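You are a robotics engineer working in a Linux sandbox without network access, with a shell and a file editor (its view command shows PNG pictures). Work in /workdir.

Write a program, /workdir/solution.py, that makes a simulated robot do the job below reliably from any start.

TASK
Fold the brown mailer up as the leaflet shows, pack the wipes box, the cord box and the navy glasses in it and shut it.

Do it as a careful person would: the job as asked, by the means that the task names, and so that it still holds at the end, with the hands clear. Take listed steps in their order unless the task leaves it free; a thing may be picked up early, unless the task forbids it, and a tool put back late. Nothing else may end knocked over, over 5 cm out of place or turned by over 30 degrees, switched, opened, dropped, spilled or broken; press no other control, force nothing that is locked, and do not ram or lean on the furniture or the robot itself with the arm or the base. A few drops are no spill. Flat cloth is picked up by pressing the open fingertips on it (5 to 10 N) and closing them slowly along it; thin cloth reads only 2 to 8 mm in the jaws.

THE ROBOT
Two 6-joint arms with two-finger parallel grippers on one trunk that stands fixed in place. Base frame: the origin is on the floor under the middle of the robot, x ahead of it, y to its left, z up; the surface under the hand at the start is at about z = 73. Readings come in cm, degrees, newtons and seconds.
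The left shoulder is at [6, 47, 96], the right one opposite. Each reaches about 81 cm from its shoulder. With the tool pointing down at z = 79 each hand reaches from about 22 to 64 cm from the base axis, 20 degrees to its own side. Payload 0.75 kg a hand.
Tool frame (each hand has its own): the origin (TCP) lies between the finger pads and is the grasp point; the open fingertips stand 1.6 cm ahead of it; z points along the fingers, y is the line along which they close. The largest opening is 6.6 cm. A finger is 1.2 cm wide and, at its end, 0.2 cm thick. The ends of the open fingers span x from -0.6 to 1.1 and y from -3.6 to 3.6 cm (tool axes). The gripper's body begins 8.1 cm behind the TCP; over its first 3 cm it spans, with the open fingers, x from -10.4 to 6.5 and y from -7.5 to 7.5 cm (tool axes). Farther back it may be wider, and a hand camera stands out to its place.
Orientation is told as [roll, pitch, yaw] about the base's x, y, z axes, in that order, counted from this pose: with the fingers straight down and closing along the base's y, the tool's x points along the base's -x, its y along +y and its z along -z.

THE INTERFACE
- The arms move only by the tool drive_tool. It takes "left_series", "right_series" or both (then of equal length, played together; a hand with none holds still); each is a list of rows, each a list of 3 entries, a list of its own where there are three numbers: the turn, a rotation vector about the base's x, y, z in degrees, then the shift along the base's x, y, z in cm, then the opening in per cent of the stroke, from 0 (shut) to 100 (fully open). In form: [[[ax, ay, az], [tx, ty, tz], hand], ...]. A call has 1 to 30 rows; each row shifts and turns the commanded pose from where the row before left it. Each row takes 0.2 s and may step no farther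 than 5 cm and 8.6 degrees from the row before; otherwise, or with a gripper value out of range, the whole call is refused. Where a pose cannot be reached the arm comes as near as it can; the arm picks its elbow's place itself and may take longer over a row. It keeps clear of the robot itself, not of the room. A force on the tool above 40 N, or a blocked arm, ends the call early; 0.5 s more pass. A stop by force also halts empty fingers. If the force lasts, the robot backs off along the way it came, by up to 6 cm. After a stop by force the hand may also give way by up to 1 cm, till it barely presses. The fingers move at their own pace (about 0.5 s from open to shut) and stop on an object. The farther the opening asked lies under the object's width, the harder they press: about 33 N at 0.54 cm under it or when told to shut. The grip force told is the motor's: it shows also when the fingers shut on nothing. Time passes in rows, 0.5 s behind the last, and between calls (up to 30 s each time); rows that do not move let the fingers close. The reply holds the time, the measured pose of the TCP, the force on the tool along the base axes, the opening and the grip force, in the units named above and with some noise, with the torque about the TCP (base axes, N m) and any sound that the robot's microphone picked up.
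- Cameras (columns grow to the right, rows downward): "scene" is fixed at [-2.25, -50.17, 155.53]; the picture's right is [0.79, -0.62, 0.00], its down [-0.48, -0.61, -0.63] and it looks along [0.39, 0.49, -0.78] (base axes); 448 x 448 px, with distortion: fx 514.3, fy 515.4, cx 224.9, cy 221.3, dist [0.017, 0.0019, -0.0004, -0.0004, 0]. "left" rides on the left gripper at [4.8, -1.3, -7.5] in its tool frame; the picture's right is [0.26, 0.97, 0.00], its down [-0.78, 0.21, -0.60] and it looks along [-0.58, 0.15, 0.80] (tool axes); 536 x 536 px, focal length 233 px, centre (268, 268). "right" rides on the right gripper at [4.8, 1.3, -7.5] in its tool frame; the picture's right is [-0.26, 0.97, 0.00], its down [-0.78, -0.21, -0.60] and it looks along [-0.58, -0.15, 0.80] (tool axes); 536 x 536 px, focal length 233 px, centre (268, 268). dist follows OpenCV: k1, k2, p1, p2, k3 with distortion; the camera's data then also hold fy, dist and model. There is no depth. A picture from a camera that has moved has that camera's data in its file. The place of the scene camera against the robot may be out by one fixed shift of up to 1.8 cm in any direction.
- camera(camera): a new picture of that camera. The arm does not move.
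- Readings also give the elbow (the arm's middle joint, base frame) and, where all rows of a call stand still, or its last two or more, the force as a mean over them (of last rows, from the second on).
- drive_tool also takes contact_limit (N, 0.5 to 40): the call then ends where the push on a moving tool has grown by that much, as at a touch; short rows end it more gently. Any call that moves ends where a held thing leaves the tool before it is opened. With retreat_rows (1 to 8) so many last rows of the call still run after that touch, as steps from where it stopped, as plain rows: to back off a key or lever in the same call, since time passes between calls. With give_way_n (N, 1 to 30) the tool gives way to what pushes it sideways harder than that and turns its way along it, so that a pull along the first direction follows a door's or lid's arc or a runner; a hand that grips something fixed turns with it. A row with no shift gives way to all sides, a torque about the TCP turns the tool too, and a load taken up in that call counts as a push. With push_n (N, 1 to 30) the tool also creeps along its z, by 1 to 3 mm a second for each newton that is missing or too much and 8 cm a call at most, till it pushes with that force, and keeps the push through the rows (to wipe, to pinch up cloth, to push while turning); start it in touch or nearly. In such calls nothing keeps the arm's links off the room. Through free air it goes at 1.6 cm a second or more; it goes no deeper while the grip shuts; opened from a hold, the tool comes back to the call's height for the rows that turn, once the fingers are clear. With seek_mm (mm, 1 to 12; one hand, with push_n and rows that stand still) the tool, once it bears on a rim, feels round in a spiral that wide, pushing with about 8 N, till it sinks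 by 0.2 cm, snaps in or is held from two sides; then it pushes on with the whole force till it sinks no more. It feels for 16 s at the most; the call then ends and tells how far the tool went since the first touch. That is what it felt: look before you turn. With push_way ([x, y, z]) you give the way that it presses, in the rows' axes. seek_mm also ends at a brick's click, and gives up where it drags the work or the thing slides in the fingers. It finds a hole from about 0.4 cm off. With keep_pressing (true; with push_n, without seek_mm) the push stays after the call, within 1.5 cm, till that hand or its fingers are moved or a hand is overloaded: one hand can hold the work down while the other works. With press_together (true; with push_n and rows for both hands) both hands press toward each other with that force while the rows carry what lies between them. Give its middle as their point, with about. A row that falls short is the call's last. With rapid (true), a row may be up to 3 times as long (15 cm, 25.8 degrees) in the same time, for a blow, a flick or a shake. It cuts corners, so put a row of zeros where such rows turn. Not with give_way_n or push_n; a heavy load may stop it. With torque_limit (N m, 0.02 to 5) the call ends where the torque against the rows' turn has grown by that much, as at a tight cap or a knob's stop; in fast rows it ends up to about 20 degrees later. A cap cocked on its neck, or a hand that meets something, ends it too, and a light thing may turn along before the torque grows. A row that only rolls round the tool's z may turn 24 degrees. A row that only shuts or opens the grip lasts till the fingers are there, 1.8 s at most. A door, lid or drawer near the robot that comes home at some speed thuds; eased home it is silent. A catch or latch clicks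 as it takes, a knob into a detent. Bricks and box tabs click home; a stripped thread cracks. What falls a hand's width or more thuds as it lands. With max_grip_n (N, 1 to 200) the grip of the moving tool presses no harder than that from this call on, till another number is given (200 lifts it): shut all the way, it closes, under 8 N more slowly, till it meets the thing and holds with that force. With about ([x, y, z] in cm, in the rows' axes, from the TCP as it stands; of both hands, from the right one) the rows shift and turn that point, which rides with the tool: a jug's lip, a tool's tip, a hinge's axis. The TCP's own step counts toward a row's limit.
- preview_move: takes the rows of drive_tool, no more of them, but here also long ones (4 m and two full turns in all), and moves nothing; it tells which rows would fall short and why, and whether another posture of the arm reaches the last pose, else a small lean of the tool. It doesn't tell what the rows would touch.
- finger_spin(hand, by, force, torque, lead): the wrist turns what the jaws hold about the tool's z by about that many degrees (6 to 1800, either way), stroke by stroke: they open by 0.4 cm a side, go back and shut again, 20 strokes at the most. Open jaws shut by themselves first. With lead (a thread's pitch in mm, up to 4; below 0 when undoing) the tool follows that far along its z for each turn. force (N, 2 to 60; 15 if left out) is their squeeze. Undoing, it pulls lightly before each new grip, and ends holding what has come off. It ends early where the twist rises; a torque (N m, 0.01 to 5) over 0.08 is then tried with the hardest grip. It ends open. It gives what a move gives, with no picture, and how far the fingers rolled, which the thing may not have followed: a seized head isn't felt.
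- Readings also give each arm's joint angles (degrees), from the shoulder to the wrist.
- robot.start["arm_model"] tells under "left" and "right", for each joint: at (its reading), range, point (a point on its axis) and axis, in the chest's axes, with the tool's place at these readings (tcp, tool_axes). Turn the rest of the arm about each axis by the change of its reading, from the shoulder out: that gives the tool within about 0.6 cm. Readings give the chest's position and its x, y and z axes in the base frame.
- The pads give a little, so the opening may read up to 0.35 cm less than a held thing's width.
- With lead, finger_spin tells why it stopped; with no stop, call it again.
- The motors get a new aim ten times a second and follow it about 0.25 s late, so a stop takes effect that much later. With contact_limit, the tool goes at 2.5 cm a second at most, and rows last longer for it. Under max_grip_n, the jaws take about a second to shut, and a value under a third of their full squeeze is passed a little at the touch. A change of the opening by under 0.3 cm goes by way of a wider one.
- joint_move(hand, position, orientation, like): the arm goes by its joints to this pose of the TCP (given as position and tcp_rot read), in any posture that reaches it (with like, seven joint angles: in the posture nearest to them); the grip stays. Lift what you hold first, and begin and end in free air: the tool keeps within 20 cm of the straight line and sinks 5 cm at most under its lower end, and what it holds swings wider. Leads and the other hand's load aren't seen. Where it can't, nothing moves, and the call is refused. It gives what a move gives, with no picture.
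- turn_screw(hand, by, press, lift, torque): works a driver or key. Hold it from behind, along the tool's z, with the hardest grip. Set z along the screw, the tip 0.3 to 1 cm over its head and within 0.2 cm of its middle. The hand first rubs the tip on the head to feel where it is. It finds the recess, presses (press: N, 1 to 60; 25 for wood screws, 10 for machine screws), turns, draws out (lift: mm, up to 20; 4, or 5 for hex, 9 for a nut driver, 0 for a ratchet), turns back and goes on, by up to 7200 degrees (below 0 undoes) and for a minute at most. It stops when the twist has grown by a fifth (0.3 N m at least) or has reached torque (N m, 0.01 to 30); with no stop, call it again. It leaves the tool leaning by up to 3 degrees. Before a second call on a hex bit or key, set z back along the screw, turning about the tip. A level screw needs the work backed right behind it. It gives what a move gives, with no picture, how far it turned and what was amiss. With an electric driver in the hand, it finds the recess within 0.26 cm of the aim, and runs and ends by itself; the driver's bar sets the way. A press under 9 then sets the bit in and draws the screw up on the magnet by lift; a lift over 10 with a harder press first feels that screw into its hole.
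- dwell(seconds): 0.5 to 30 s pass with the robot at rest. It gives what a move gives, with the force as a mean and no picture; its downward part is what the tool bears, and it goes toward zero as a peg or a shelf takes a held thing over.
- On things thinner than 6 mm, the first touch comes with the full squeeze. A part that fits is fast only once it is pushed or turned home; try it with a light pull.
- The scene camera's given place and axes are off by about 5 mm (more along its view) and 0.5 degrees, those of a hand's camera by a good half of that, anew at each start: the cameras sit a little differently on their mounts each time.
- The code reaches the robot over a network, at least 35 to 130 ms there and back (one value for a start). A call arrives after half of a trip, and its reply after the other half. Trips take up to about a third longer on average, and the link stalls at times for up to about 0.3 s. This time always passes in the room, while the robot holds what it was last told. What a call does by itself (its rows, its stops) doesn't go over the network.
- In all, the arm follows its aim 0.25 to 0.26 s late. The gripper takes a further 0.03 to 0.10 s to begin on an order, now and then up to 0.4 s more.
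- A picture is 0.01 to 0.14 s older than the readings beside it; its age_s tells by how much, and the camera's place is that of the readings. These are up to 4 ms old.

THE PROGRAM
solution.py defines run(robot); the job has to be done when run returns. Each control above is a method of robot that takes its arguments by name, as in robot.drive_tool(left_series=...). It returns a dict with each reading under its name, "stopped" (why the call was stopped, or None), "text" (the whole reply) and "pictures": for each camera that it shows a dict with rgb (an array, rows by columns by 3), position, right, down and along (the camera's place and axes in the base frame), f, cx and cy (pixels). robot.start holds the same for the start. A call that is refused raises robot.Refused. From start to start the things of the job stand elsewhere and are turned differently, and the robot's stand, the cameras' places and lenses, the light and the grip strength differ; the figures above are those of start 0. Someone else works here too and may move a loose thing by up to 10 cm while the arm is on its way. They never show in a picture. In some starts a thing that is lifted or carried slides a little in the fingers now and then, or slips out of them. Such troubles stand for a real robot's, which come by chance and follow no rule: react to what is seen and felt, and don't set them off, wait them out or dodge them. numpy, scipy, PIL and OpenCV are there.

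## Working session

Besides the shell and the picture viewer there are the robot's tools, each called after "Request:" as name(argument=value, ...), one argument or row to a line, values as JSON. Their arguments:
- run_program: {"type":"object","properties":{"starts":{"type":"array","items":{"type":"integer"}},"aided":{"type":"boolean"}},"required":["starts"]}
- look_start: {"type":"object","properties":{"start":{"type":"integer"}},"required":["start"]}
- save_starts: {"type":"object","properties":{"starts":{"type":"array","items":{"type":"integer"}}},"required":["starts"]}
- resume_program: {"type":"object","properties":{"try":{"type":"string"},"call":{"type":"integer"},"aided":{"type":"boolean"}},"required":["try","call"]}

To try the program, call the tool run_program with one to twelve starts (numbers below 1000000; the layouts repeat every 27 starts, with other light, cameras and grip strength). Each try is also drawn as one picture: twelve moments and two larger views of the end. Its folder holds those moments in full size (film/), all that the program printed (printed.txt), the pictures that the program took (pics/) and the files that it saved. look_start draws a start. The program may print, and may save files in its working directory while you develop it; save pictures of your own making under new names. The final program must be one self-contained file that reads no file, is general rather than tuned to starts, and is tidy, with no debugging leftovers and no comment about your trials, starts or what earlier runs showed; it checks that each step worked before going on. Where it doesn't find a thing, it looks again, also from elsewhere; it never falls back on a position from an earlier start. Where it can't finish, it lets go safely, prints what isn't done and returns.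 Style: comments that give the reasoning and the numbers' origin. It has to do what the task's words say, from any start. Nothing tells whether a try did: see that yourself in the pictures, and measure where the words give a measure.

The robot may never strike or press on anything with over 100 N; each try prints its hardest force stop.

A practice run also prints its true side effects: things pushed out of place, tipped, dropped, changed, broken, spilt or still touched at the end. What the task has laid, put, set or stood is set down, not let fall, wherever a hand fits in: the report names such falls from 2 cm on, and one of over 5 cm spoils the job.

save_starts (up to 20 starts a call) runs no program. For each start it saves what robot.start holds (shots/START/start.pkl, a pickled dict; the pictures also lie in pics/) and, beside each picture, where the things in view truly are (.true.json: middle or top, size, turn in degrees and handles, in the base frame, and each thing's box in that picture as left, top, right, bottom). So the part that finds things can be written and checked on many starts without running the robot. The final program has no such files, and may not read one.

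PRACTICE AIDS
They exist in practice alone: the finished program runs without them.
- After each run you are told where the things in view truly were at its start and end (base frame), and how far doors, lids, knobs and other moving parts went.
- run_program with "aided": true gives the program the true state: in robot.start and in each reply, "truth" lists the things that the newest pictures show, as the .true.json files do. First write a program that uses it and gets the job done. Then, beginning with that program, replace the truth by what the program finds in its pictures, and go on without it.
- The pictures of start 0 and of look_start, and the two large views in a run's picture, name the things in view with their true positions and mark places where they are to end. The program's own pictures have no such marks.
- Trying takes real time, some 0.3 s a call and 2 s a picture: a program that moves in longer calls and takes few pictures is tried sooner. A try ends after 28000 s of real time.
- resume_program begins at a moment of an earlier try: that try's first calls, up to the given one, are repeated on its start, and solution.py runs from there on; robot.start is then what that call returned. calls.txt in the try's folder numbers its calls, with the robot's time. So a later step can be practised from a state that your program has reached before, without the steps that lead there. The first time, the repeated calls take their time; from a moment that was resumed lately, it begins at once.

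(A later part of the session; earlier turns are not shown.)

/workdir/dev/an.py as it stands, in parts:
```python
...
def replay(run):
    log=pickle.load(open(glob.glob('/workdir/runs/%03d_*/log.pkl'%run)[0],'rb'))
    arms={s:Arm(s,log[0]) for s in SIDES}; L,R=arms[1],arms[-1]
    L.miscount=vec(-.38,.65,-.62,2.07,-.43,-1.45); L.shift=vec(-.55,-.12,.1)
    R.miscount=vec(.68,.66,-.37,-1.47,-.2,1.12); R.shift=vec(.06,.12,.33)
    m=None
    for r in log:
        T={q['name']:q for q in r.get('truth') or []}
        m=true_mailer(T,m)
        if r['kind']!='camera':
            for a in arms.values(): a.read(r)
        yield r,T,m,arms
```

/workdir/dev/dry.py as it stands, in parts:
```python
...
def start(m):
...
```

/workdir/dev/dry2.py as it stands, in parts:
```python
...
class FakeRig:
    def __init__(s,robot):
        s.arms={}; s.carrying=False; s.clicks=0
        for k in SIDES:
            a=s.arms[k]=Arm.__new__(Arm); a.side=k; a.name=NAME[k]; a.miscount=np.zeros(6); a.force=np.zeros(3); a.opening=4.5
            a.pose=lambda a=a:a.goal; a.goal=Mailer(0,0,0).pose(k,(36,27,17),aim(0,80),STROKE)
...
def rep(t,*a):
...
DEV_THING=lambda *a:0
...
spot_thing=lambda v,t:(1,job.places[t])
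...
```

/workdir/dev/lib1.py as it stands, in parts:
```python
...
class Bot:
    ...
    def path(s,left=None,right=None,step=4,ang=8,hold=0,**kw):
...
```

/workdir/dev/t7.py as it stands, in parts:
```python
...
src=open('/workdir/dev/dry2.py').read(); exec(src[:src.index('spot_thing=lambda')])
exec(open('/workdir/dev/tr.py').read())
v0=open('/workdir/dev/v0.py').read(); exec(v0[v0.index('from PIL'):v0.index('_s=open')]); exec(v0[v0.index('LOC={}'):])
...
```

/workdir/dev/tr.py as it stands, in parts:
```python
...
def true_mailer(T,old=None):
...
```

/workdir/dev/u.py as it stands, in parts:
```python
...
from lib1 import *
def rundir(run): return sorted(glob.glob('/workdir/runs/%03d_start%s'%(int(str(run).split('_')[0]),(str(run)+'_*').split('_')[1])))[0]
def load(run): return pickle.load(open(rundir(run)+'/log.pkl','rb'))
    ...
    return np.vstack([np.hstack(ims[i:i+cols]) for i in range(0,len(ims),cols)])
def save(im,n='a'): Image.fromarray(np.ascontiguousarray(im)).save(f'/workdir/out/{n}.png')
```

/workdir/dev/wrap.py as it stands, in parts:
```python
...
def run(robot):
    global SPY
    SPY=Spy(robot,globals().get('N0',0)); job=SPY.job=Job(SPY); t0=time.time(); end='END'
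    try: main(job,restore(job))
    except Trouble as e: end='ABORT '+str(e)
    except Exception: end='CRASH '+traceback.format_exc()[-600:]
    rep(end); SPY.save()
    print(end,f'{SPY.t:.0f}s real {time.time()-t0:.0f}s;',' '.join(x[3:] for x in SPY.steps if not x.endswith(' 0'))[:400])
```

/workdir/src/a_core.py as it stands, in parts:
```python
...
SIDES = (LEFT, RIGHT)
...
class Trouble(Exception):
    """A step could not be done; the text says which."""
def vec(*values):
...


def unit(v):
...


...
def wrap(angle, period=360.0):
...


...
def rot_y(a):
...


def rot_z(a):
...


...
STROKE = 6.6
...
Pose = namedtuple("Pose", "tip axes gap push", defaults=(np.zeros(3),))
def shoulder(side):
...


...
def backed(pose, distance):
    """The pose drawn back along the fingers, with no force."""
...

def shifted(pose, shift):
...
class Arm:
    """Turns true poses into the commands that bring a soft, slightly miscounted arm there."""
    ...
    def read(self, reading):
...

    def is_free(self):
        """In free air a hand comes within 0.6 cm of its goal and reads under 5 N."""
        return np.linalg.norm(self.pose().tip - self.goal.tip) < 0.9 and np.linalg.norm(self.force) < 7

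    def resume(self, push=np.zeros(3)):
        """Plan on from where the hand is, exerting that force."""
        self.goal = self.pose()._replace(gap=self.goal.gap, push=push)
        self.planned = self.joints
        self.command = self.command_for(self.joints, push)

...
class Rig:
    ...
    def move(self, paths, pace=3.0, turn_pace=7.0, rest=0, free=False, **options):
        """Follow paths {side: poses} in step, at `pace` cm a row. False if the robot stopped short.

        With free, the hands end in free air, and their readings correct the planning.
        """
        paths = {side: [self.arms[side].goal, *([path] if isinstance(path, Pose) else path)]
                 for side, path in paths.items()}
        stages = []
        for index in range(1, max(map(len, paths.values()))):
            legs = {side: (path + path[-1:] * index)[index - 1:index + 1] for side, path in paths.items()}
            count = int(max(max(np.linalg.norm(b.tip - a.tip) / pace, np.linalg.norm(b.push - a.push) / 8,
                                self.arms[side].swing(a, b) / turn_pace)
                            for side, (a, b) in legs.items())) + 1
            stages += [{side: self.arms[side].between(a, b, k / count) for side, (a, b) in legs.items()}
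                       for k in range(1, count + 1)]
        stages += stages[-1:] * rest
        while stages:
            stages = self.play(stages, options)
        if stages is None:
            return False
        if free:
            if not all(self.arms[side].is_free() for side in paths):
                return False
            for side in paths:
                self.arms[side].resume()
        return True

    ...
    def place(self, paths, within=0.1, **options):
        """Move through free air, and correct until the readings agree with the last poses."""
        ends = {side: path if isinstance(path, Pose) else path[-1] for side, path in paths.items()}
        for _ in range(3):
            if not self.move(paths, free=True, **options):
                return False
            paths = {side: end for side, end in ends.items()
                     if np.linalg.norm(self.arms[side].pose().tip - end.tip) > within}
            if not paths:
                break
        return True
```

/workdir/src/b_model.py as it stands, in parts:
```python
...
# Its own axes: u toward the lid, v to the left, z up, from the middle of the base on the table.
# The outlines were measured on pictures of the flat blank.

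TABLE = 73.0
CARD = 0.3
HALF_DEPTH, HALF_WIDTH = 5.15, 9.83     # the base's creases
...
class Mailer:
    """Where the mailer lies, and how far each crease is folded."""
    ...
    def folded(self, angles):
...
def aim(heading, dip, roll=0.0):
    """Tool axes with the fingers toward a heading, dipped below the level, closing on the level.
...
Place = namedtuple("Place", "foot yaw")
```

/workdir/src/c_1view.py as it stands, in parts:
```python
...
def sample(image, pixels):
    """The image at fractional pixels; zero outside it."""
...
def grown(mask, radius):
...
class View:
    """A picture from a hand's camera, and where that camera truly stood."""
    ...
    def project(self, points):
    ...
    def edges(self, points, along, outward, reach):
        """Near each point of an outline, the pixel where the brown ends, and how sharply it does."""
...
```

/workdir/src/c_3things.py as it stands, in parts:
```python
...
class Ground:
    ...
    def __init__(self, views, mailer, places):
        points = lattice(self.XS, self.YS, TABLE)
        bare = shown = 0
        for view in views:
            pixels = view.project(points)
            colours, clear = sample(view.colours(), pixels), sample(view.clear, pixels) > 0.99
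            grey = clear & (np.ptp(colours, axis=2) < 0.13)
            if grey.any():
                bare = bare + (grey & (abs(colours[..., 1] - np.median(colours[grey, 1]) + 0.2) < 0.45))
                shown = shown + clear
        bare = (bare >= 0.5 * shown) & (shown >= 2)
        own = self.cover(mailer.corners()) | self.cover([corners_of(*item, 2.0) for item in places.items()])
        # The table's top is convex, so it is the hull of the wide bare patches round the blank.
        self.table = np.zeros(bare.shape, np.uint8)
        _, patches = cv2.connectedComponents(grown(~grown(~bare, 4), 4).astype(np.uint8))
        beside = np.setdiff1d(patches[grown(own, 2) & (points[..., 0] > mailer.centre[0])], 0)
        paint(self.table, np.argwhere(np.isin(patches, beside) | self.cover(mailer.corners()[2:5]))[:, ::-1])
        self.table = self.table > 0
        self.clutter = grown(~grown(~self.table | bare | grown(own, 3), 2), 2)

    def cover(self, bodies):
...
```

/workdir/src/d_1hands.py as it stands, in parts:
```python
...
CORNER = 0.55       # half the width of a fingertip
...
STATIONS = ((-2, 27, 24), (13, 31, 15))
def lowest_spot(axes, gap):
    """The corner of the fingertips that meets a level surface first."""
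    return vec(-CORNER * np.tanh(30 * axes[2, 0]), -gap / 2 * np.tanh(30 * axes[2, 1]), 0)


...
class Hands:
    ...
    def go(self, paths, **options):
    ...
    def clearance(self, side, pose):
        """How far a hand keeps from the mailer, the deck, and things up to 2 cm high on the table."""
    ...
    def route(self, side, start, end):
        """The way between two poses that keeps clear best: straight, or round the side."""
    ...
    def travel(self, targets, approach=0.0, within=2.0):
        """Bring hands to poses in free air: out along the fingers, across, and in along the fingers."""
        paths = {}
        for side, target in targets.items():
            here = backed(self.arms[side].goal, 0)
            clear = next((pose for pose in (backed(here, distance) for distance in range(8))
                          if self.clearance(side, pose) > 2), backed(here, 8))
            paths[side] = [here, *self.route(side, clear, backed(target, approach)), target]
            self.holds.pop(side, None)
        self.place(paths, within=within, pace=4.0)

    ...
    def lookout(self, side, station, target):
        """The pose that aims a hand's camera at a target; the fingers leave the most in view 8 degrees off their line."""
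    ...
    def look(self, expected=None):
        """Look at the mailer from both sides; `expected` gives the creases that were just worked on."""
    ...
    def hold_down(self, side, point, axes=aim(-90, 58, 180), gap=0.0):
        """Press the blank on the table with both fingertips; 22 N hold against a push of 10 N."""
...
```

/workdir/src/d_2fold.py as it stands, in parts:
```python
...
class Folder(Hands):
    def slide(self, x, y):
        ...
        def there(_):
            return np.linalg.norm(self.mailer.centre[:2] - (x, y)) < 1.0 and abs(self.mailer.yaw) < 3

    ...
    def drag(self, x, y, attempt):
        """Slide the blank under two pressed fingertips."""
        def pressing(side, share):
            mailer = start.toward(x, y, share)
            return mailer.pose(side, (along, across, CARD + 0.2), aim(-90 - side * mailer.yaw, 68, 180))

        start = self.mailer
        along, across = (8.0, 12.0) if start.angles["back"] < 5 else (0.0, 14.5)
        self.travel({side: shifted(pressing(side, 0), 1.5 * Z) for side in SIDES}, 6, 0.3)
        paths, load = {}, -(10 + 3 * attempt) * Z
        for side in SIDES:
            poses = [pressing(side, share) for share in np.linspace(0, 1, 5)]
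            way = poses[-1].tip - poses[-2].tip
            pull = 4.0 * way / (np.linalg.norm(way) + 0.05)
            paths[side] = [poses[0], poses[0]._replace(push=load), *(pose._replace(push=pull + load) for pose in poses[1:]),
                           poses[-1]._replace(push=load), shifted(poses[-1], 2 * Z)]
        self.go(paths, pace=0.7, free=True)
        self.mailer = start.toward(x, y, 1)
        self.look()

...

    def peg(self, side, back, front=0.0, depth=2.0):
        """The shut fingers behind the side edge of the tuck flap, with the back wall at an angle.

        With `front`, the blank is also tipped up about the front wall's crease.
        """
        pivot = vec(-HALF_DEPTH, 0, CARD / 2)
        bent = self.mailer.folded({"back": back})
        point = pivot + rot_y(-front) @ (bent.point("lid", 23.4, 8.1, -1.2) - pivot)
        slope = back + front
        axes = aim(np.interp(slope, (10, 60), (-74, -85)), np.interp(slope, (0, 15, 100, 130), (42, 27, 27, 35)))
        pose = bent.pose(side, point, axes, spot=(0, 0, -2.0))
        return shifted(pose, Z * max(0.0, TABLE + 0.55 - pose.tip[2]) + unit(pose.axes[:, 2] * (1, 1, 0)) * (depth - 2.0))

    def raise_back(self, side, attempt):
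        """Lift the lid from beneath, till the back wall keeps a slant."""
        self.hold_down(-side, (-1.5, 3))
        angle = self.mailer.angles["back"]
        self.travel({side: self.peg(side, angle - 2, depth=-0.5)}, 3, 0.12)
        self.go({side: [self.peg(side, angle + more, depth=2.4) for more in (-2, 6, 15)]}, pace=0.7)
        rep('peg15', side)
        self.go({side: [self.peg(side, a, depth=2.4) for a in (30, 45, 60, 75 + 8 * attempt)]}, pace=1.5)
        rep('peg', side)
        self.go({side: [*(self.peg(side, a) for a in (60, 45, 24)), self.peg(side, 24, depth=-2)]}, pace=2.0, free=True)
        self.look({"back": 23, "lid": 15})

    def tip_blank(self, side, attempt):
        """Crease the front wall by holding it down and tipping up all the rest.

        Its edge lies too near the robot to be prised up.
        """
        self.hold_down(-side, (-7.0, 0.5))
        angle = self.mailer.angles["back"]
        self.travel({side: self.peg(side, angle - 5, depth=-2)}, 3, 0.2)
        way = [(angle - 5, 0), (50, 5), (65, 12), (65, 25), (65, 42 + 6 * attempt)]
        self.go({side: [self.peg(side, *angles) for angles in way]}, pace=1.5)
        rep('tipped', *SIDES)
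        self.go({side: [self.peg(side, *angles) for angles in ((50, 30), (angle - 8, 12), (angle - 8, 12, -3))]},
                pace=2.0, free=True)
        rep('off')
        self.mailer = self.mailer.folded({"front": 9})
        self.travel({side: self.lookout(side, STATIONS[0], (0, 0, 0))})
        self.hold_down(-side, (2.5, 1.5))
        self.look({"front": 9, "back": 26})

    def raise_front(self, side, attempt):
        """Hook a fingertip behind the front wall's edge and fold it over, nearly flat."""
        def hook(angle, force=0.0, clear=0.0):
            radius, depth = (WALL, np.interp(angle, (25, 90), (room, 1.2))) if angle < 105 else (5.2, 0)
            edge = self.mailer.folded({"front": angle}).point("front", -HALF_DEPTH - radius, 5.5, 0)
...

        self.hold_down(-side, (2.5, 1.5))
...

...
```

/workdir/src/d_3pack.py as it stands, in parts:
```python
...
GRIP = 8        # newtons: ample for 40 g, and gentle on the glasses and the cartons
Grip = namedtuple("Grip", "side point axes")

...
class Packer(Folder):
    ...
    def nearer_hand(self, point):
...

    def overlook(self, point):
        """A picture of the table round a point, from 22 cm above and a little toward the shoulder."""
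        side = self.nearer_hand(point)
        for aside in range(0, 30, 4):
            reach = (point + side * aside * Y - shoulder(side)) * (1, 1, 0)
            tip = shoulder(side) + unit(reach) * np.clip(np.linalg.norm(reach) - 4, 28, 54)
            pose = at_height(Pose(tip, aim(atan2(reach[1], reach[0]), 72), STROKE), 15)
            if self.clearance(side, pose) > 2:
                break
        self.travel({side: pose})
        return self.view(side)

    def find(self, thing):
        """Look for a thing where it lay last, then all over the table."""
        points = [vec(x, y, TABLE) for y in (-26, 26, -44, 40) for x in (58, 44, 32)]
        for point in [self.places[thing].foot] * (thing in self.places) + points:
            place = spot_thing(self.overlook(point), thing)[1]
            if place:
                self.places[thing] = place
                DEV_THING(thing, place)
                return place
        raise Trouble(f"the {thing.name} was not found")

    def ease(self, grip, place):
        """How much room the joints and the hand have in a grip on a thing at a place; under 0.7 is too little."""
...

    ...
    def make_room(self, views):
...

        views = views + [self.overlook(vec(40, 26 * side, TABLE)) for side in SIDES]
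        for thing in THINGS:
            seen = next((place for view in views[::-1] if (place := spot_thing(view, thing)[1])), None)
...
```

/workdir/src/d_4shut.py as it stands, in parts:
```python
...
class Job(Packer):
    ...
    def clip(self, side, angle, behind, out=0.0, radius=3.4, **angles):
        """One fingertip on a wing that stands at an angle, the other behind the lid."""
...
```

```bash
cd /workdir; ./r 67_24 lift_lid 6; cat > dev/v0.py <<'P'
import sys,glob,pickle,zlib,os
exec(''.join(open(f).read() for f in sorted(glob.glob('/workdir/src/[a-c]_*.py'))))
exec(open('/workdir/dev/tr.py').read())
np.set_printoptions(precision=2,suppress=True,linewidth=200)
from PIL import Image
def rundir(run): return sorted(glob.glob('/workdir/runs/%03d_start%s'%(int(str(run).split('_')[0]),(str(run)+'_*').split('_')[1])))[0]
def runs(n): return ['%d_%s'%(n,d.split('start')[1]) for d in sorted(glob.glob('/workdir/runs/%03d_start*'%n),key=lambda d:int(d.split('start')[1]))]
def load(run): return pickle.load(open(rundir(run)+'/log.pkl','rb'))
def grid(ims,cols):
    ims=list(ims)
    while len(ims)%cols: ims.append(ims[0]*0)
    return np.vstack([np.hstack(ims[i:i+cols]) for i in range(0,len(ims),cols)])
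def save(im,n='a'): Image.fromarray(np.ascontiguousarray(np.clip(im,0,255).astype(np.uint8))).save(f'/workdir/out/{n}.png')
LOC={}
def DEV(l): LOC.update(l)
class Run:
    def __init__(s,run):
        s.name=run; s.d=rundir(run); s.L=load(run); S=pickle.load(open(s.d+'/states.pkl','rb')); s.S=S
        b=S[max(S)]; st=pickle.loads(b if b[0]==128 else zlib.decompress(b)); s.A=st[0]
        if os.path.exists(s.d+'/looks.pkl'): s.frame,s.looks=pickle.load(open(s.d+'/looks.pkl','rb'))
        s.cams=[r['n'] for r in s.L if r['kind']=='camera']; s.by={r['n']:r for r in s.L}
        b=S[min(S)]
        if b[0]==128: M=pickle.loads(b)[1]; s.m=Mailer(*M['centre'][:2],M['yaw'])
        else: M=pickle.loads(zlib.decompress(b))[1]; s.m=M and Mailer(*M)
    def view(s,n):
        r=s.by[n]; name,p=next(iter(r['pictures'].items())); k=1 if name=='left' else -1
        last=next(s.by[i] for i in range(n,-1,-1) if s.by[i]['kind']!='camera'); arms={j:Arm(j,last) for j in SIDES}
        for j in SIDES:
            for a in('miscount','askew','grey'): setattr(arms[j],a,s.A[j][a])
        if p['rgb'] is None: p=dict(p,rgb=np.array(Image.open(s.d+'/pics/%03d_%s.png'%(s.cams.index(n)+1,name)))[...,:3])
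        v=View(arms[k],p,arms[-k]); v.n=n; v.raw=p['rgb']; v.truth={q['name']:q for q in r.get('truth') or []}; return v
    def places(s,upto=40):
        T={}
        for r in s.L[:upto]: T.update({q['name']:q for q in r.get('truth') or []})
        T0={}
        for r in s.L[:24]: T0.update({q['name']:q for q in r.get('truth') or []})
        t=true_mailer(T0); R=rot_z(s.m.yaw-t.yaw)
        return {n:Place(R@(vec(*q['centre'][:2],73)-t.centre)+s.m.centre,q['yaw']+s.m.yaw-t.yaw) for n,q in T.items() if 'yaw' in q and 'centre' in q},T
S66=['66_%d'%s for s in (0,3,4,6,9,10,11,13,17,20,24,26)]
P
python3 - <<'P'
exec(open('/workdir/dev/v0.py').read())
ims=[]
for r in('67_6','67_9','67_24'):
    R=Run(r); ims.append(R.view(R.cams[17]).raw[:400]); P,T=R.places(31); print(r,{n:(p.foot[:2].round(),T[n].get('size')) for n,p in P.items() if 'mailer' not in n and 'box' not in n and 'navy' not in n})
save(cv2.resize(grid(ims,3),None,fx=.8,fy=.8,interpolation=cv2.INTER_AREA))
P
```

```text
85 == lift_lid(-1,) 0 t148 |
88 held: l p[10.1 -1.6 0.4] e[0.1 -0.1 -0.2] F[-1 4 25] g0.0 |
94 touch: r p[18.1 -8.4 0.7] e[0.1 0. 0.2] F[-2 -2 7] g6.4 |
96 up: r p[15.1 -8.3 5.6] e[0.1 -0.1 -0.2] F[9 -1 3] g6.59 | l=41 wR=8
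102 look: | l=12 wR=0
102 == raise_back(-1,) 0 t181 |Traceback (most recent call last):
  File "<stdin>", line 4, in <module>
  File "<string>", line 30, in view
    fp = builtins.open(filename, "rb")
FileNotFoundError: [Errno 2] No such file or directory: '/workdir/runs/067_start6/pics/018_right.png'
```

View /workdir/out/a.png

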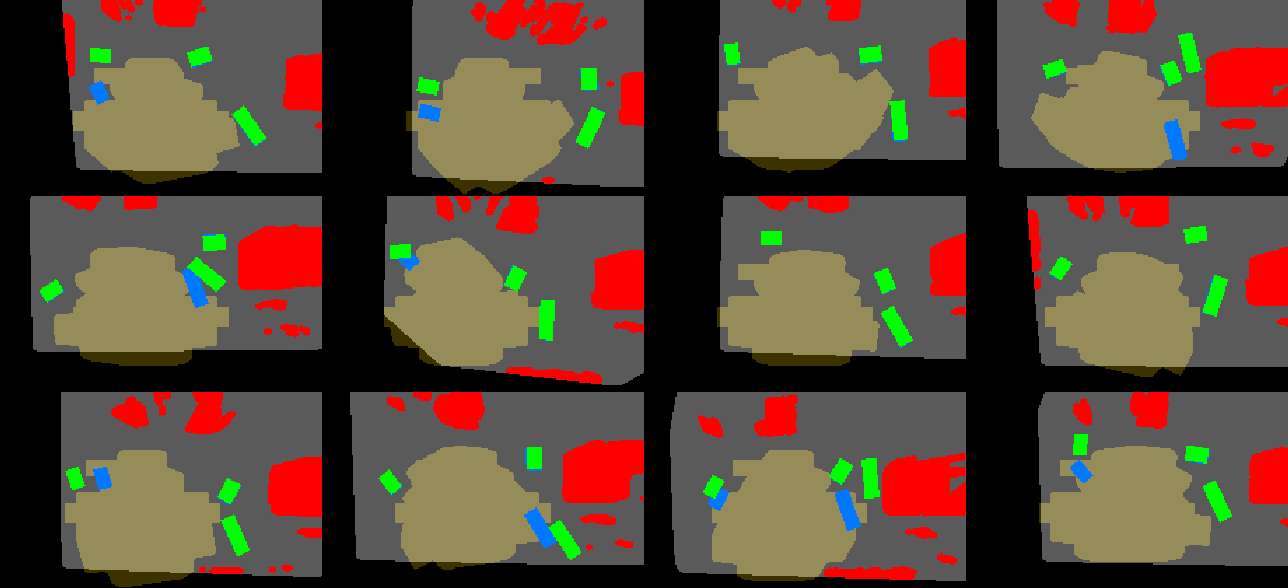

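```bash
cd /workdir; ls runs/067_start6/pics | grep png | tr '\n' ' '; echo; ls runs/067_start19/pics | grep -c png; grep -c camera runs/067_start19/calls.txt; ls runs/067_start19/pics | tail -4; grep '!!' runs/067_start24/rep.txt | head -2 | cut -c1-200
```

```text
000_left.png 000_right.png 000_scene.png 002_left.png 003_right.png 005_left.png 006_right.png 009_left.png 010_right.png 014_left.png 015_right.png 018_left.png 019_right.png 022_left.png 023_right.png 025_left.png 026_right.png 029_left.png 030_right.png 034_left.png 038_right.png 040_right.png 043_right.png 045_right.png 
72
69
221_left.json
221_left.png
223_left.json
223_left.png
74 !! an arm was stopped t131 l p[7.6 11.2 1.9] e[-0.7 0.1 -0.6] F[1 0 -1] g0.0 r p[8.6 -13.2 2.1] e[-0.3 -0.3 -0.4] F[2 3 -1] g0.0 | M(31.0,-0.1,-1.1)
107 !! an arm was stopped t189 l p[-1.5 2.7 0.4] e[-0. 0.1 -0.2] F[3 -1 23] g0.0 r p[23.8 -9.7 0.8] e[0.6 -0.6 0.2] F[-7 -7 9] g0.0 |
```

```bash
cd /workdir; python3 - <<'P'
p='dev/v0.py'; s=open(p).read()
s=s.replace("s.d+'/pics/%03d_%s.png'%(s.cams.index(n)+1,name)","s.files[s.cams.index(n)]").replace("        b=S[min(S)]\n","        s.files=sorted(glob.glob(s.d+'/pics/*.png'),key=lambda f:int(os.path.basename(f).split('_')[0]))[-len(s.cams):]\n        b=S[min(S)]\n")
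open(p,'w').write(s)
exec(s)
ims=[]
for r in('67_6','67_9','67_24'):
    R=Run(r); ims.append(R.view(R.cams[17]).raw[:400]); P,T=R.places(31); print(r,{n:(p.foot[:2].round(),T[n].get('size')) for n,p in P.items() if 'mailer' not in n and 'box' not in n and 'navy' not in n})
save(cv2.resize(grid(ims,3),None,fx=.8,fy=.8,interpolation=cv2.INTER_AREA))
P
```

```text
67_6 {'blue tray': (array([ 50., -40.]), [18.0, 18.0, 3.5]), 'sun stick': (array([ 27., -36.]), [8.5, 3.2, 2.4]), 'orange sunglasses': (array([ 35., -40.]), [13.7, 3.6, 2.4]), 'strap tin': (array([ 27., -46.]), [4.4, 4.4, 2.0])}
67_9 {'strap tin': (array([ 32., -46.]), [4.4, 4.4, 2.0]), 'orange sunglasses': (array([ 41., -40.]), [13.7, 3.6, 2.4]), 'sun stick': (array([ 32., -36.]), [8.5, 3.2, 2.4])}
67_24 {'blue tray': (array([ 45., -40.]), [18.0, 18.0, 3.5]), 'orange sunglasses': (array([ 30., -40.]), [13.7, 3.6, 2.4]), 'sun stick': (array([ 22., -36.]), [8.5, 3.2, 2.4])}
```

View /workdir/out/a.png

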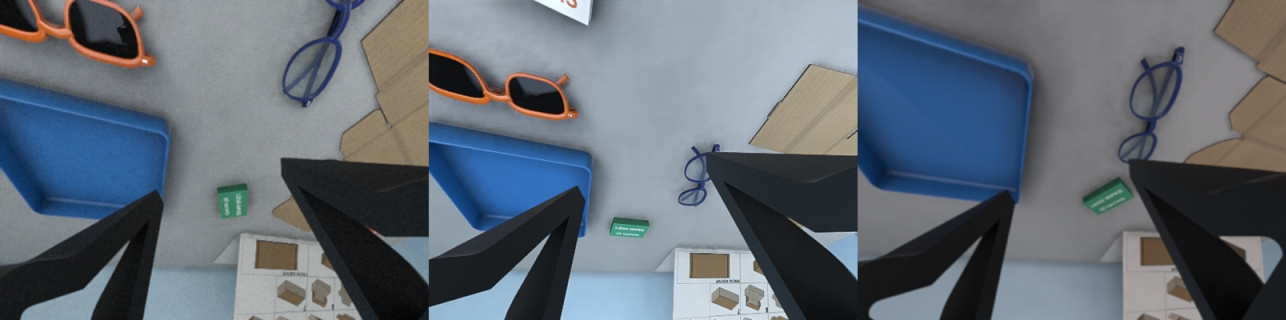

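```bash
cd /workdir; cat > dev/ed.py <<'P'
def sub(p,*pairs):
    import glob
    p=glob.glob('/workdir/src/'+p+'*')[0] if '/' not in p else '/workdir/'+p; s=open(p).read()
    for a,b in zip(pairs[::2],pairs[1::2]):
        if isinstance(a,tuple):
            i=s.index(a[0]); j=s.index(a[1],i) if a[1] else len(s); s=s[:i]+b+s[j:]
        else:
            assert a in s,('missing',a[:70]); s=s.replace(a,b)
    open(p,'w').write(s)
P
python3 - <<'P'
exec(open('/workdir/dev/ed.py').read())
sub('a_',('    def is_free','    def resume'),'''    def miss(self, pose):
        return np.linalg.norm(self.pose().tip - pose.tip)

    def is_free(self):
        """In free air a hand reads under 5 N, unless friction shows in that; 7 N push it off by 0.5 cm or more."""
        return np.linalg.norm(self.force) < 7 or self.miss(self.goal) < 0.4

''',
'''            paths = {side: end for side, end in ends.items()
                     if np.linalg.norm(self.arms[side].pose().tip - end.tip) > within}
            if not paths:
                break
        return True''','''            paths = {side: end for side, end in ends.items() if self.arms[side].miss(end) > within}
            if not paths:
                break
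        return all(self.arms[side].miss(end) < 0.6 for side, end in paths.items())''',
'''            if not all(self.arms[side].is_free() for side in paths):
                return False
            for side in paths:
                self.arms[side].resume()
        return True''','''            loose = [side for side in paths if self.arms[side].is_free()]
            for side in loose:
                self.arms[side].resume()
            return len(loose) == len(paths)
        return True''')
sub('d_1','''            paths[side] = [here, *self.route(side, clear, backed(target, approach)), target]
''','''            slowing = [backed(target, distance) for distance in (3, 1.5, 0.5, 0) if distance < approach]
            paths[side] = [here, *self.route(side, clear, backed(target, approach)), *slowing]
''',
'''    return vec(-CORNER * np.tanh(30 * axes[2, 0]),''','''    return vec(0.4 - CORNER * np.tanh(30 * axes[2, 0]),''')
sub('d_2',('        paths, load = {}','        self.mailer = start.toward'),'''        paths, load = {}, -(10 + 2 * attempt) * Z
        for side in SIDES:
            poses = [pressing(side, share) for share in np.linspace(0, 1, 5)]
            way = poses[-1].tip - poses[-2].tip
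            pull = 5.0 * way / (np.linalg.norm(way) + 0.05)
            paths[side] = [poses[0], poses[0]._replace(push=load), *(pose._replace(push=pull + load) for pose in poses[1:])]
        self.go(paths, pace=0.7)
        rep('dragged', *SIDES)
        # The soft arms trail by up to 2 cm, which is made up for.
        for _ in range(2):
            self.go({side: arm.goal._replace(tip=arm.goal.tip + (pressing(side, 1).tip - arm.pose().tip) * (1, 1, 0))
                     for side, arm in self.arms.items()}, pace=0.7)
        rep('made up', *SIDES)
        self.go({side: [arm.pose()._replace(push=load), shifted(arm.pose(), 2 * Z)] for side, arm in self.arms.items()},
                pace=0.7, free=True)
''',
'''< 1.0 and abs(self.mailer.yaw) < 3''','''< 0.9 and abs(self.mailer.yaw) < 3''',
('    def peg(','    def raise_back'),'''    def peg(self, side, back, depth=2.0):
        """The shut fingers behind the side edge of the tuck flap, with the back wall at an angle."""
        bent = self.mailer.folded({"back": back})
        axes = aim(np.interp(back, (10, 60), (-74, -85)), np.interp(back, (0, 15, 100, 130), (42, 27, 27, 35)))
        pose = bent.pose(side, bent.point("lid", 23.2, 8.1, -1.2), axes, spot=(0, 0, -2.0))
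        return shifted(pose, Z * max(0.0, TABLE + 1.05 - pose.tip[2]) + unit(pose.axes[:, 2] * (1, 1, 0)) * (depth - 2.0))

''',
'''(30, 45, 60, 75 + 8 * attempt)''','''(30, 45, 60, 72, 84 + 6 * attempt)''',
'''[*(self.peg(side, a) for a in (60, 45, 24)), self.peg(side, 24, depth=-2)]''','''[*(self.peg(side, a) for a in (72, 60, 45, 27)), self.peg(side, 27, depth=-2)]''',
'''self.look({"back": 23, "lid": 15})''','''self.look({"back": 26, "lid": 18})''',
('''        """Crease the front wall by holding''','    def raise_front'),'''        """Crease the front wall by holding it down and tipping up all the rest, with a finger under a wing.

        The wall is too short and stiff to be prised up by friction.
        """
        def under(front, back=0.0, depth=3.0):
            pivot, bent = vec(-HALF_DEPTH, 0, CARD / 2), self.mailer.folded({"back": self.mailer.angles["back"] + back})
            point = pivot + rot_y(-front) @ (bent.point("lid", 17.0, 14.0 - depth, -2.2) - pivot)
            return bent.pose(side, point, aim(-78, np.interp(front, (0, 10), (38, 26))))

        self.hold_down(-side, (-7.0, 0.5))
        self.travel({side: under(0, depth=-1)}, 3, 0.3)
        self.go({side: [under(0, depth=2), under(8, 2), under(20, 5), under(35, 8), under(52 + 6 * attempt, 10)]}, pace=1.5)
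        rep('tipped', *SIDES)
        self.go({side: [under(35, 5), under(18), under(5), under(5, depth=-3)]}, pace=2.0, free=True)
        rep('off')
        # The blank stays tipped while the wall is held, so it is let down slowly.
        self.go({-side: shifted(self.arms[-side].goal, 1.5 * Z)}, pace=0.15)
        self.mailer = self.mailer.folded({"front": 14})
        self.travel({side: self.lookout(side, STATIONS[0], (0, 0, 0))})
        self.hold_down(-side, (2.5, 1.5))
        self.look({"front": 14, "back": self.mailer.angles["back"]})

''')
sub('d_3',('    def overlook','    def ease'),'''    def overlook(self, point):
        """A picture from above that shows the table 10 cm to each side of a point, and 25 cm before and behind it."""
        side = self.nearer_hand(point)
        for aside in range(0, 30, 4):
            y = point[1] + side * aside
            farthest = shoulder(side)[0] + np.sqrt(54 ** 2 - min(abs(y - shoulder(side)[1]), 47) ** 2)
            pose = Pose(vec(np.clip(point[0], 30, farthest), y, TABLE + 17), aim(90 * side, 90), STROKE)
            if self.clearance(side, pose) > 2:
                break
        self.travel({side: pose})
        return self.view(side)

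    def find(self, thing):
        """Look for a thing where it lay last, then all over the table."""
        for point in ([self.places[thing].foot] if thing in self.places else []) + SEARCH:
            place = spot_thing(self.overlook(point), thing)[1]
            if place:
                self.places[thing] = place
                DEV_THING(thing, place)
                return place
        raise Trouble(f"the {thing.name} was not found")

''',
'''Grip = namedtuple''','''SEARCH = [(54, -22), (54, -37), (34, -38), (34, -23), (54, 20), (50, 33), (34, 24), (60, 8), (60, -8), (44, -52)]
Grip = namedtuple''',
'''        views = views + [self.overlook(vec(40, 26 * side, TABLE)) for side in SIDES]
''','''        views = views + [self.overlook(point) for point in SEARCH[:6]]
''')
sub('c_3',('        bare = shown = 0','        own = self.cover'),'''        bare = shown = marked = 0
        for view in views:
            pixels, colours = view.project(points), view.colours()
            # Shadows are soft, while things as pale as the table still have sharp edges.
            sharp = cv2.morphologyEx(cv2.GaussianBlur(colours[..., 1], (0, 0), 1), cv2.MORPH_GRADIENT, np.ones((5, 5)))
            colours, clear = sample(colours, pixels), sample(view.clear, pixels) > 0.99
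            steep = np.linalg.norm((points - view.place)[..., :2], axis=2) < view.place[2] - TABLE
            marked = marked | (clear & steep & (sample(sharp, pixels) > 0.2))
            grey = clear & (np.ptp(colours, axis=2) < 0.13)
            if grey.any():
                bare = bare + (grey & (abs(colours[..., 1] - np.median(colours[grey, 1]) + 0.2) < 0.45))
                shown = shown + clear
        bare = (bare >= 0.5 * shown) & (shown >= 2)
''',
'''        self.clutter = grown(~grown(~self.table | bare | grown(own, 3), 2), 2)
''','''        marked = grown(marked & ~grown(own, 2) & ~grown(~self.table, 3), 4)
        self.clutter = grown(~grown(~self.table | bare | grown(own, 3), 2), 2) | ~grown(~marked, 4)
''')
sub('dev/wrap.py',"if not x.endswith(' 0'))[:400])","if not x.endswith(' 0')).replace('an arm was stopped','!')[:300])","format_exc()[-600:]","format_exc()[-300:]")
P
python3 dev/dry2.py 0 tip_blank; python3 dev/dry2.py -6 | grep -v 'w \['
```

```text
-- == tip_blank(1,) 0
-- held
    [16.4 12. 5.1] fin-1/wing=-1.5
-- tipped
    [15.9 11. 6.9] fin+1/wing=-1.1 fin-1/wing=-1.4
-- off
-- held
slack lift_lid(1,) 0 -1 lw [15.  8.  6.]
sim s 823.4000000000001 cpu 8.343663215637207
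sim s 825.0 cpu 2.4603705406188965
```

```bash
cd /workdir && ls && wc -l src/*.py dev/*.py
```

```text
__pycache__
d
dev
mk
out
p
pics
q
r
runs
shots
solution.py
src
start0
   337 src/a_core.py
   145 src/b_model.py
   206 src/c_1view.py
   105 src/c_3things.py
   160 src/d_1hands.py
   337 src/d_2fold.py
   213 src/d_3pack.py
   132 src/d_4shut.py
    17 dev/an.py
     8 dev/c1.py
    10 dev/c2.py
    24 dev/cal1.py
    24 dev/cal2.py
    23 dev/cal3.py
    66 dev/chk.py
    25 dev/dry.py
    47 dev/dry2.py
    13 dev/e01.py
    19 dev/e02.py
    22 dev/e03.py
    24 dev/e04.py
     9 dev/e05.py
    20 dev/e06.py
    25 dev/e07.py
    36 dev/e08.py
    18 dev/e09.py
    20 dev/e10.py
     8 dev/e11.py
    14 dev/e12.py
    19 dev/e13.py
    25 dev/e14.py
     8 dev/e15.py
    10 dev/e16.py
    17 dev/e17.py
    32 dev/e18.py
     7 dev/e19.py
    18 dev/e20.py
    14 dev/e21.py
    13 dev/e22.py
     5 dev/e23.py
     5 dev/e24.py
     8 dev/e25.py
    15 dev/e26.py
    10 dev/e27.py
    15 dev/e28.py
    23 dev/e29.py
    14 dev/e30.py
    22 dev/e31.py
     7 dev/e32.py
     5 dev/e33.py
     7 dev/e34.py
    10 dev/e35.py
     7 dev/e36.py
     3 dev/e37.py
    18 dev/e40.py
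     3 dev/e50.py
     9 dev/e51.py
     9 dev/ed.py
    52 dev/fit0.py
    42 dev/gen_cal.py
    39 dev/geo.py
    25 dev/lib0.py
   123 dev/lib1.py
    29 dev/mont.py
    20 dev/summ.py
    10 dev/t1.py
    25 dev/t2.py
    13 dev/t3.py
    30 dev/t4.py
    16 dev/t5.py
    18 dev/t6.py
    19 dev/t7.py
    15 dev/tr.py
    22 dev/u.py
    40 dev/v0.py
    89 dev/wrap.py
  3092 total
```

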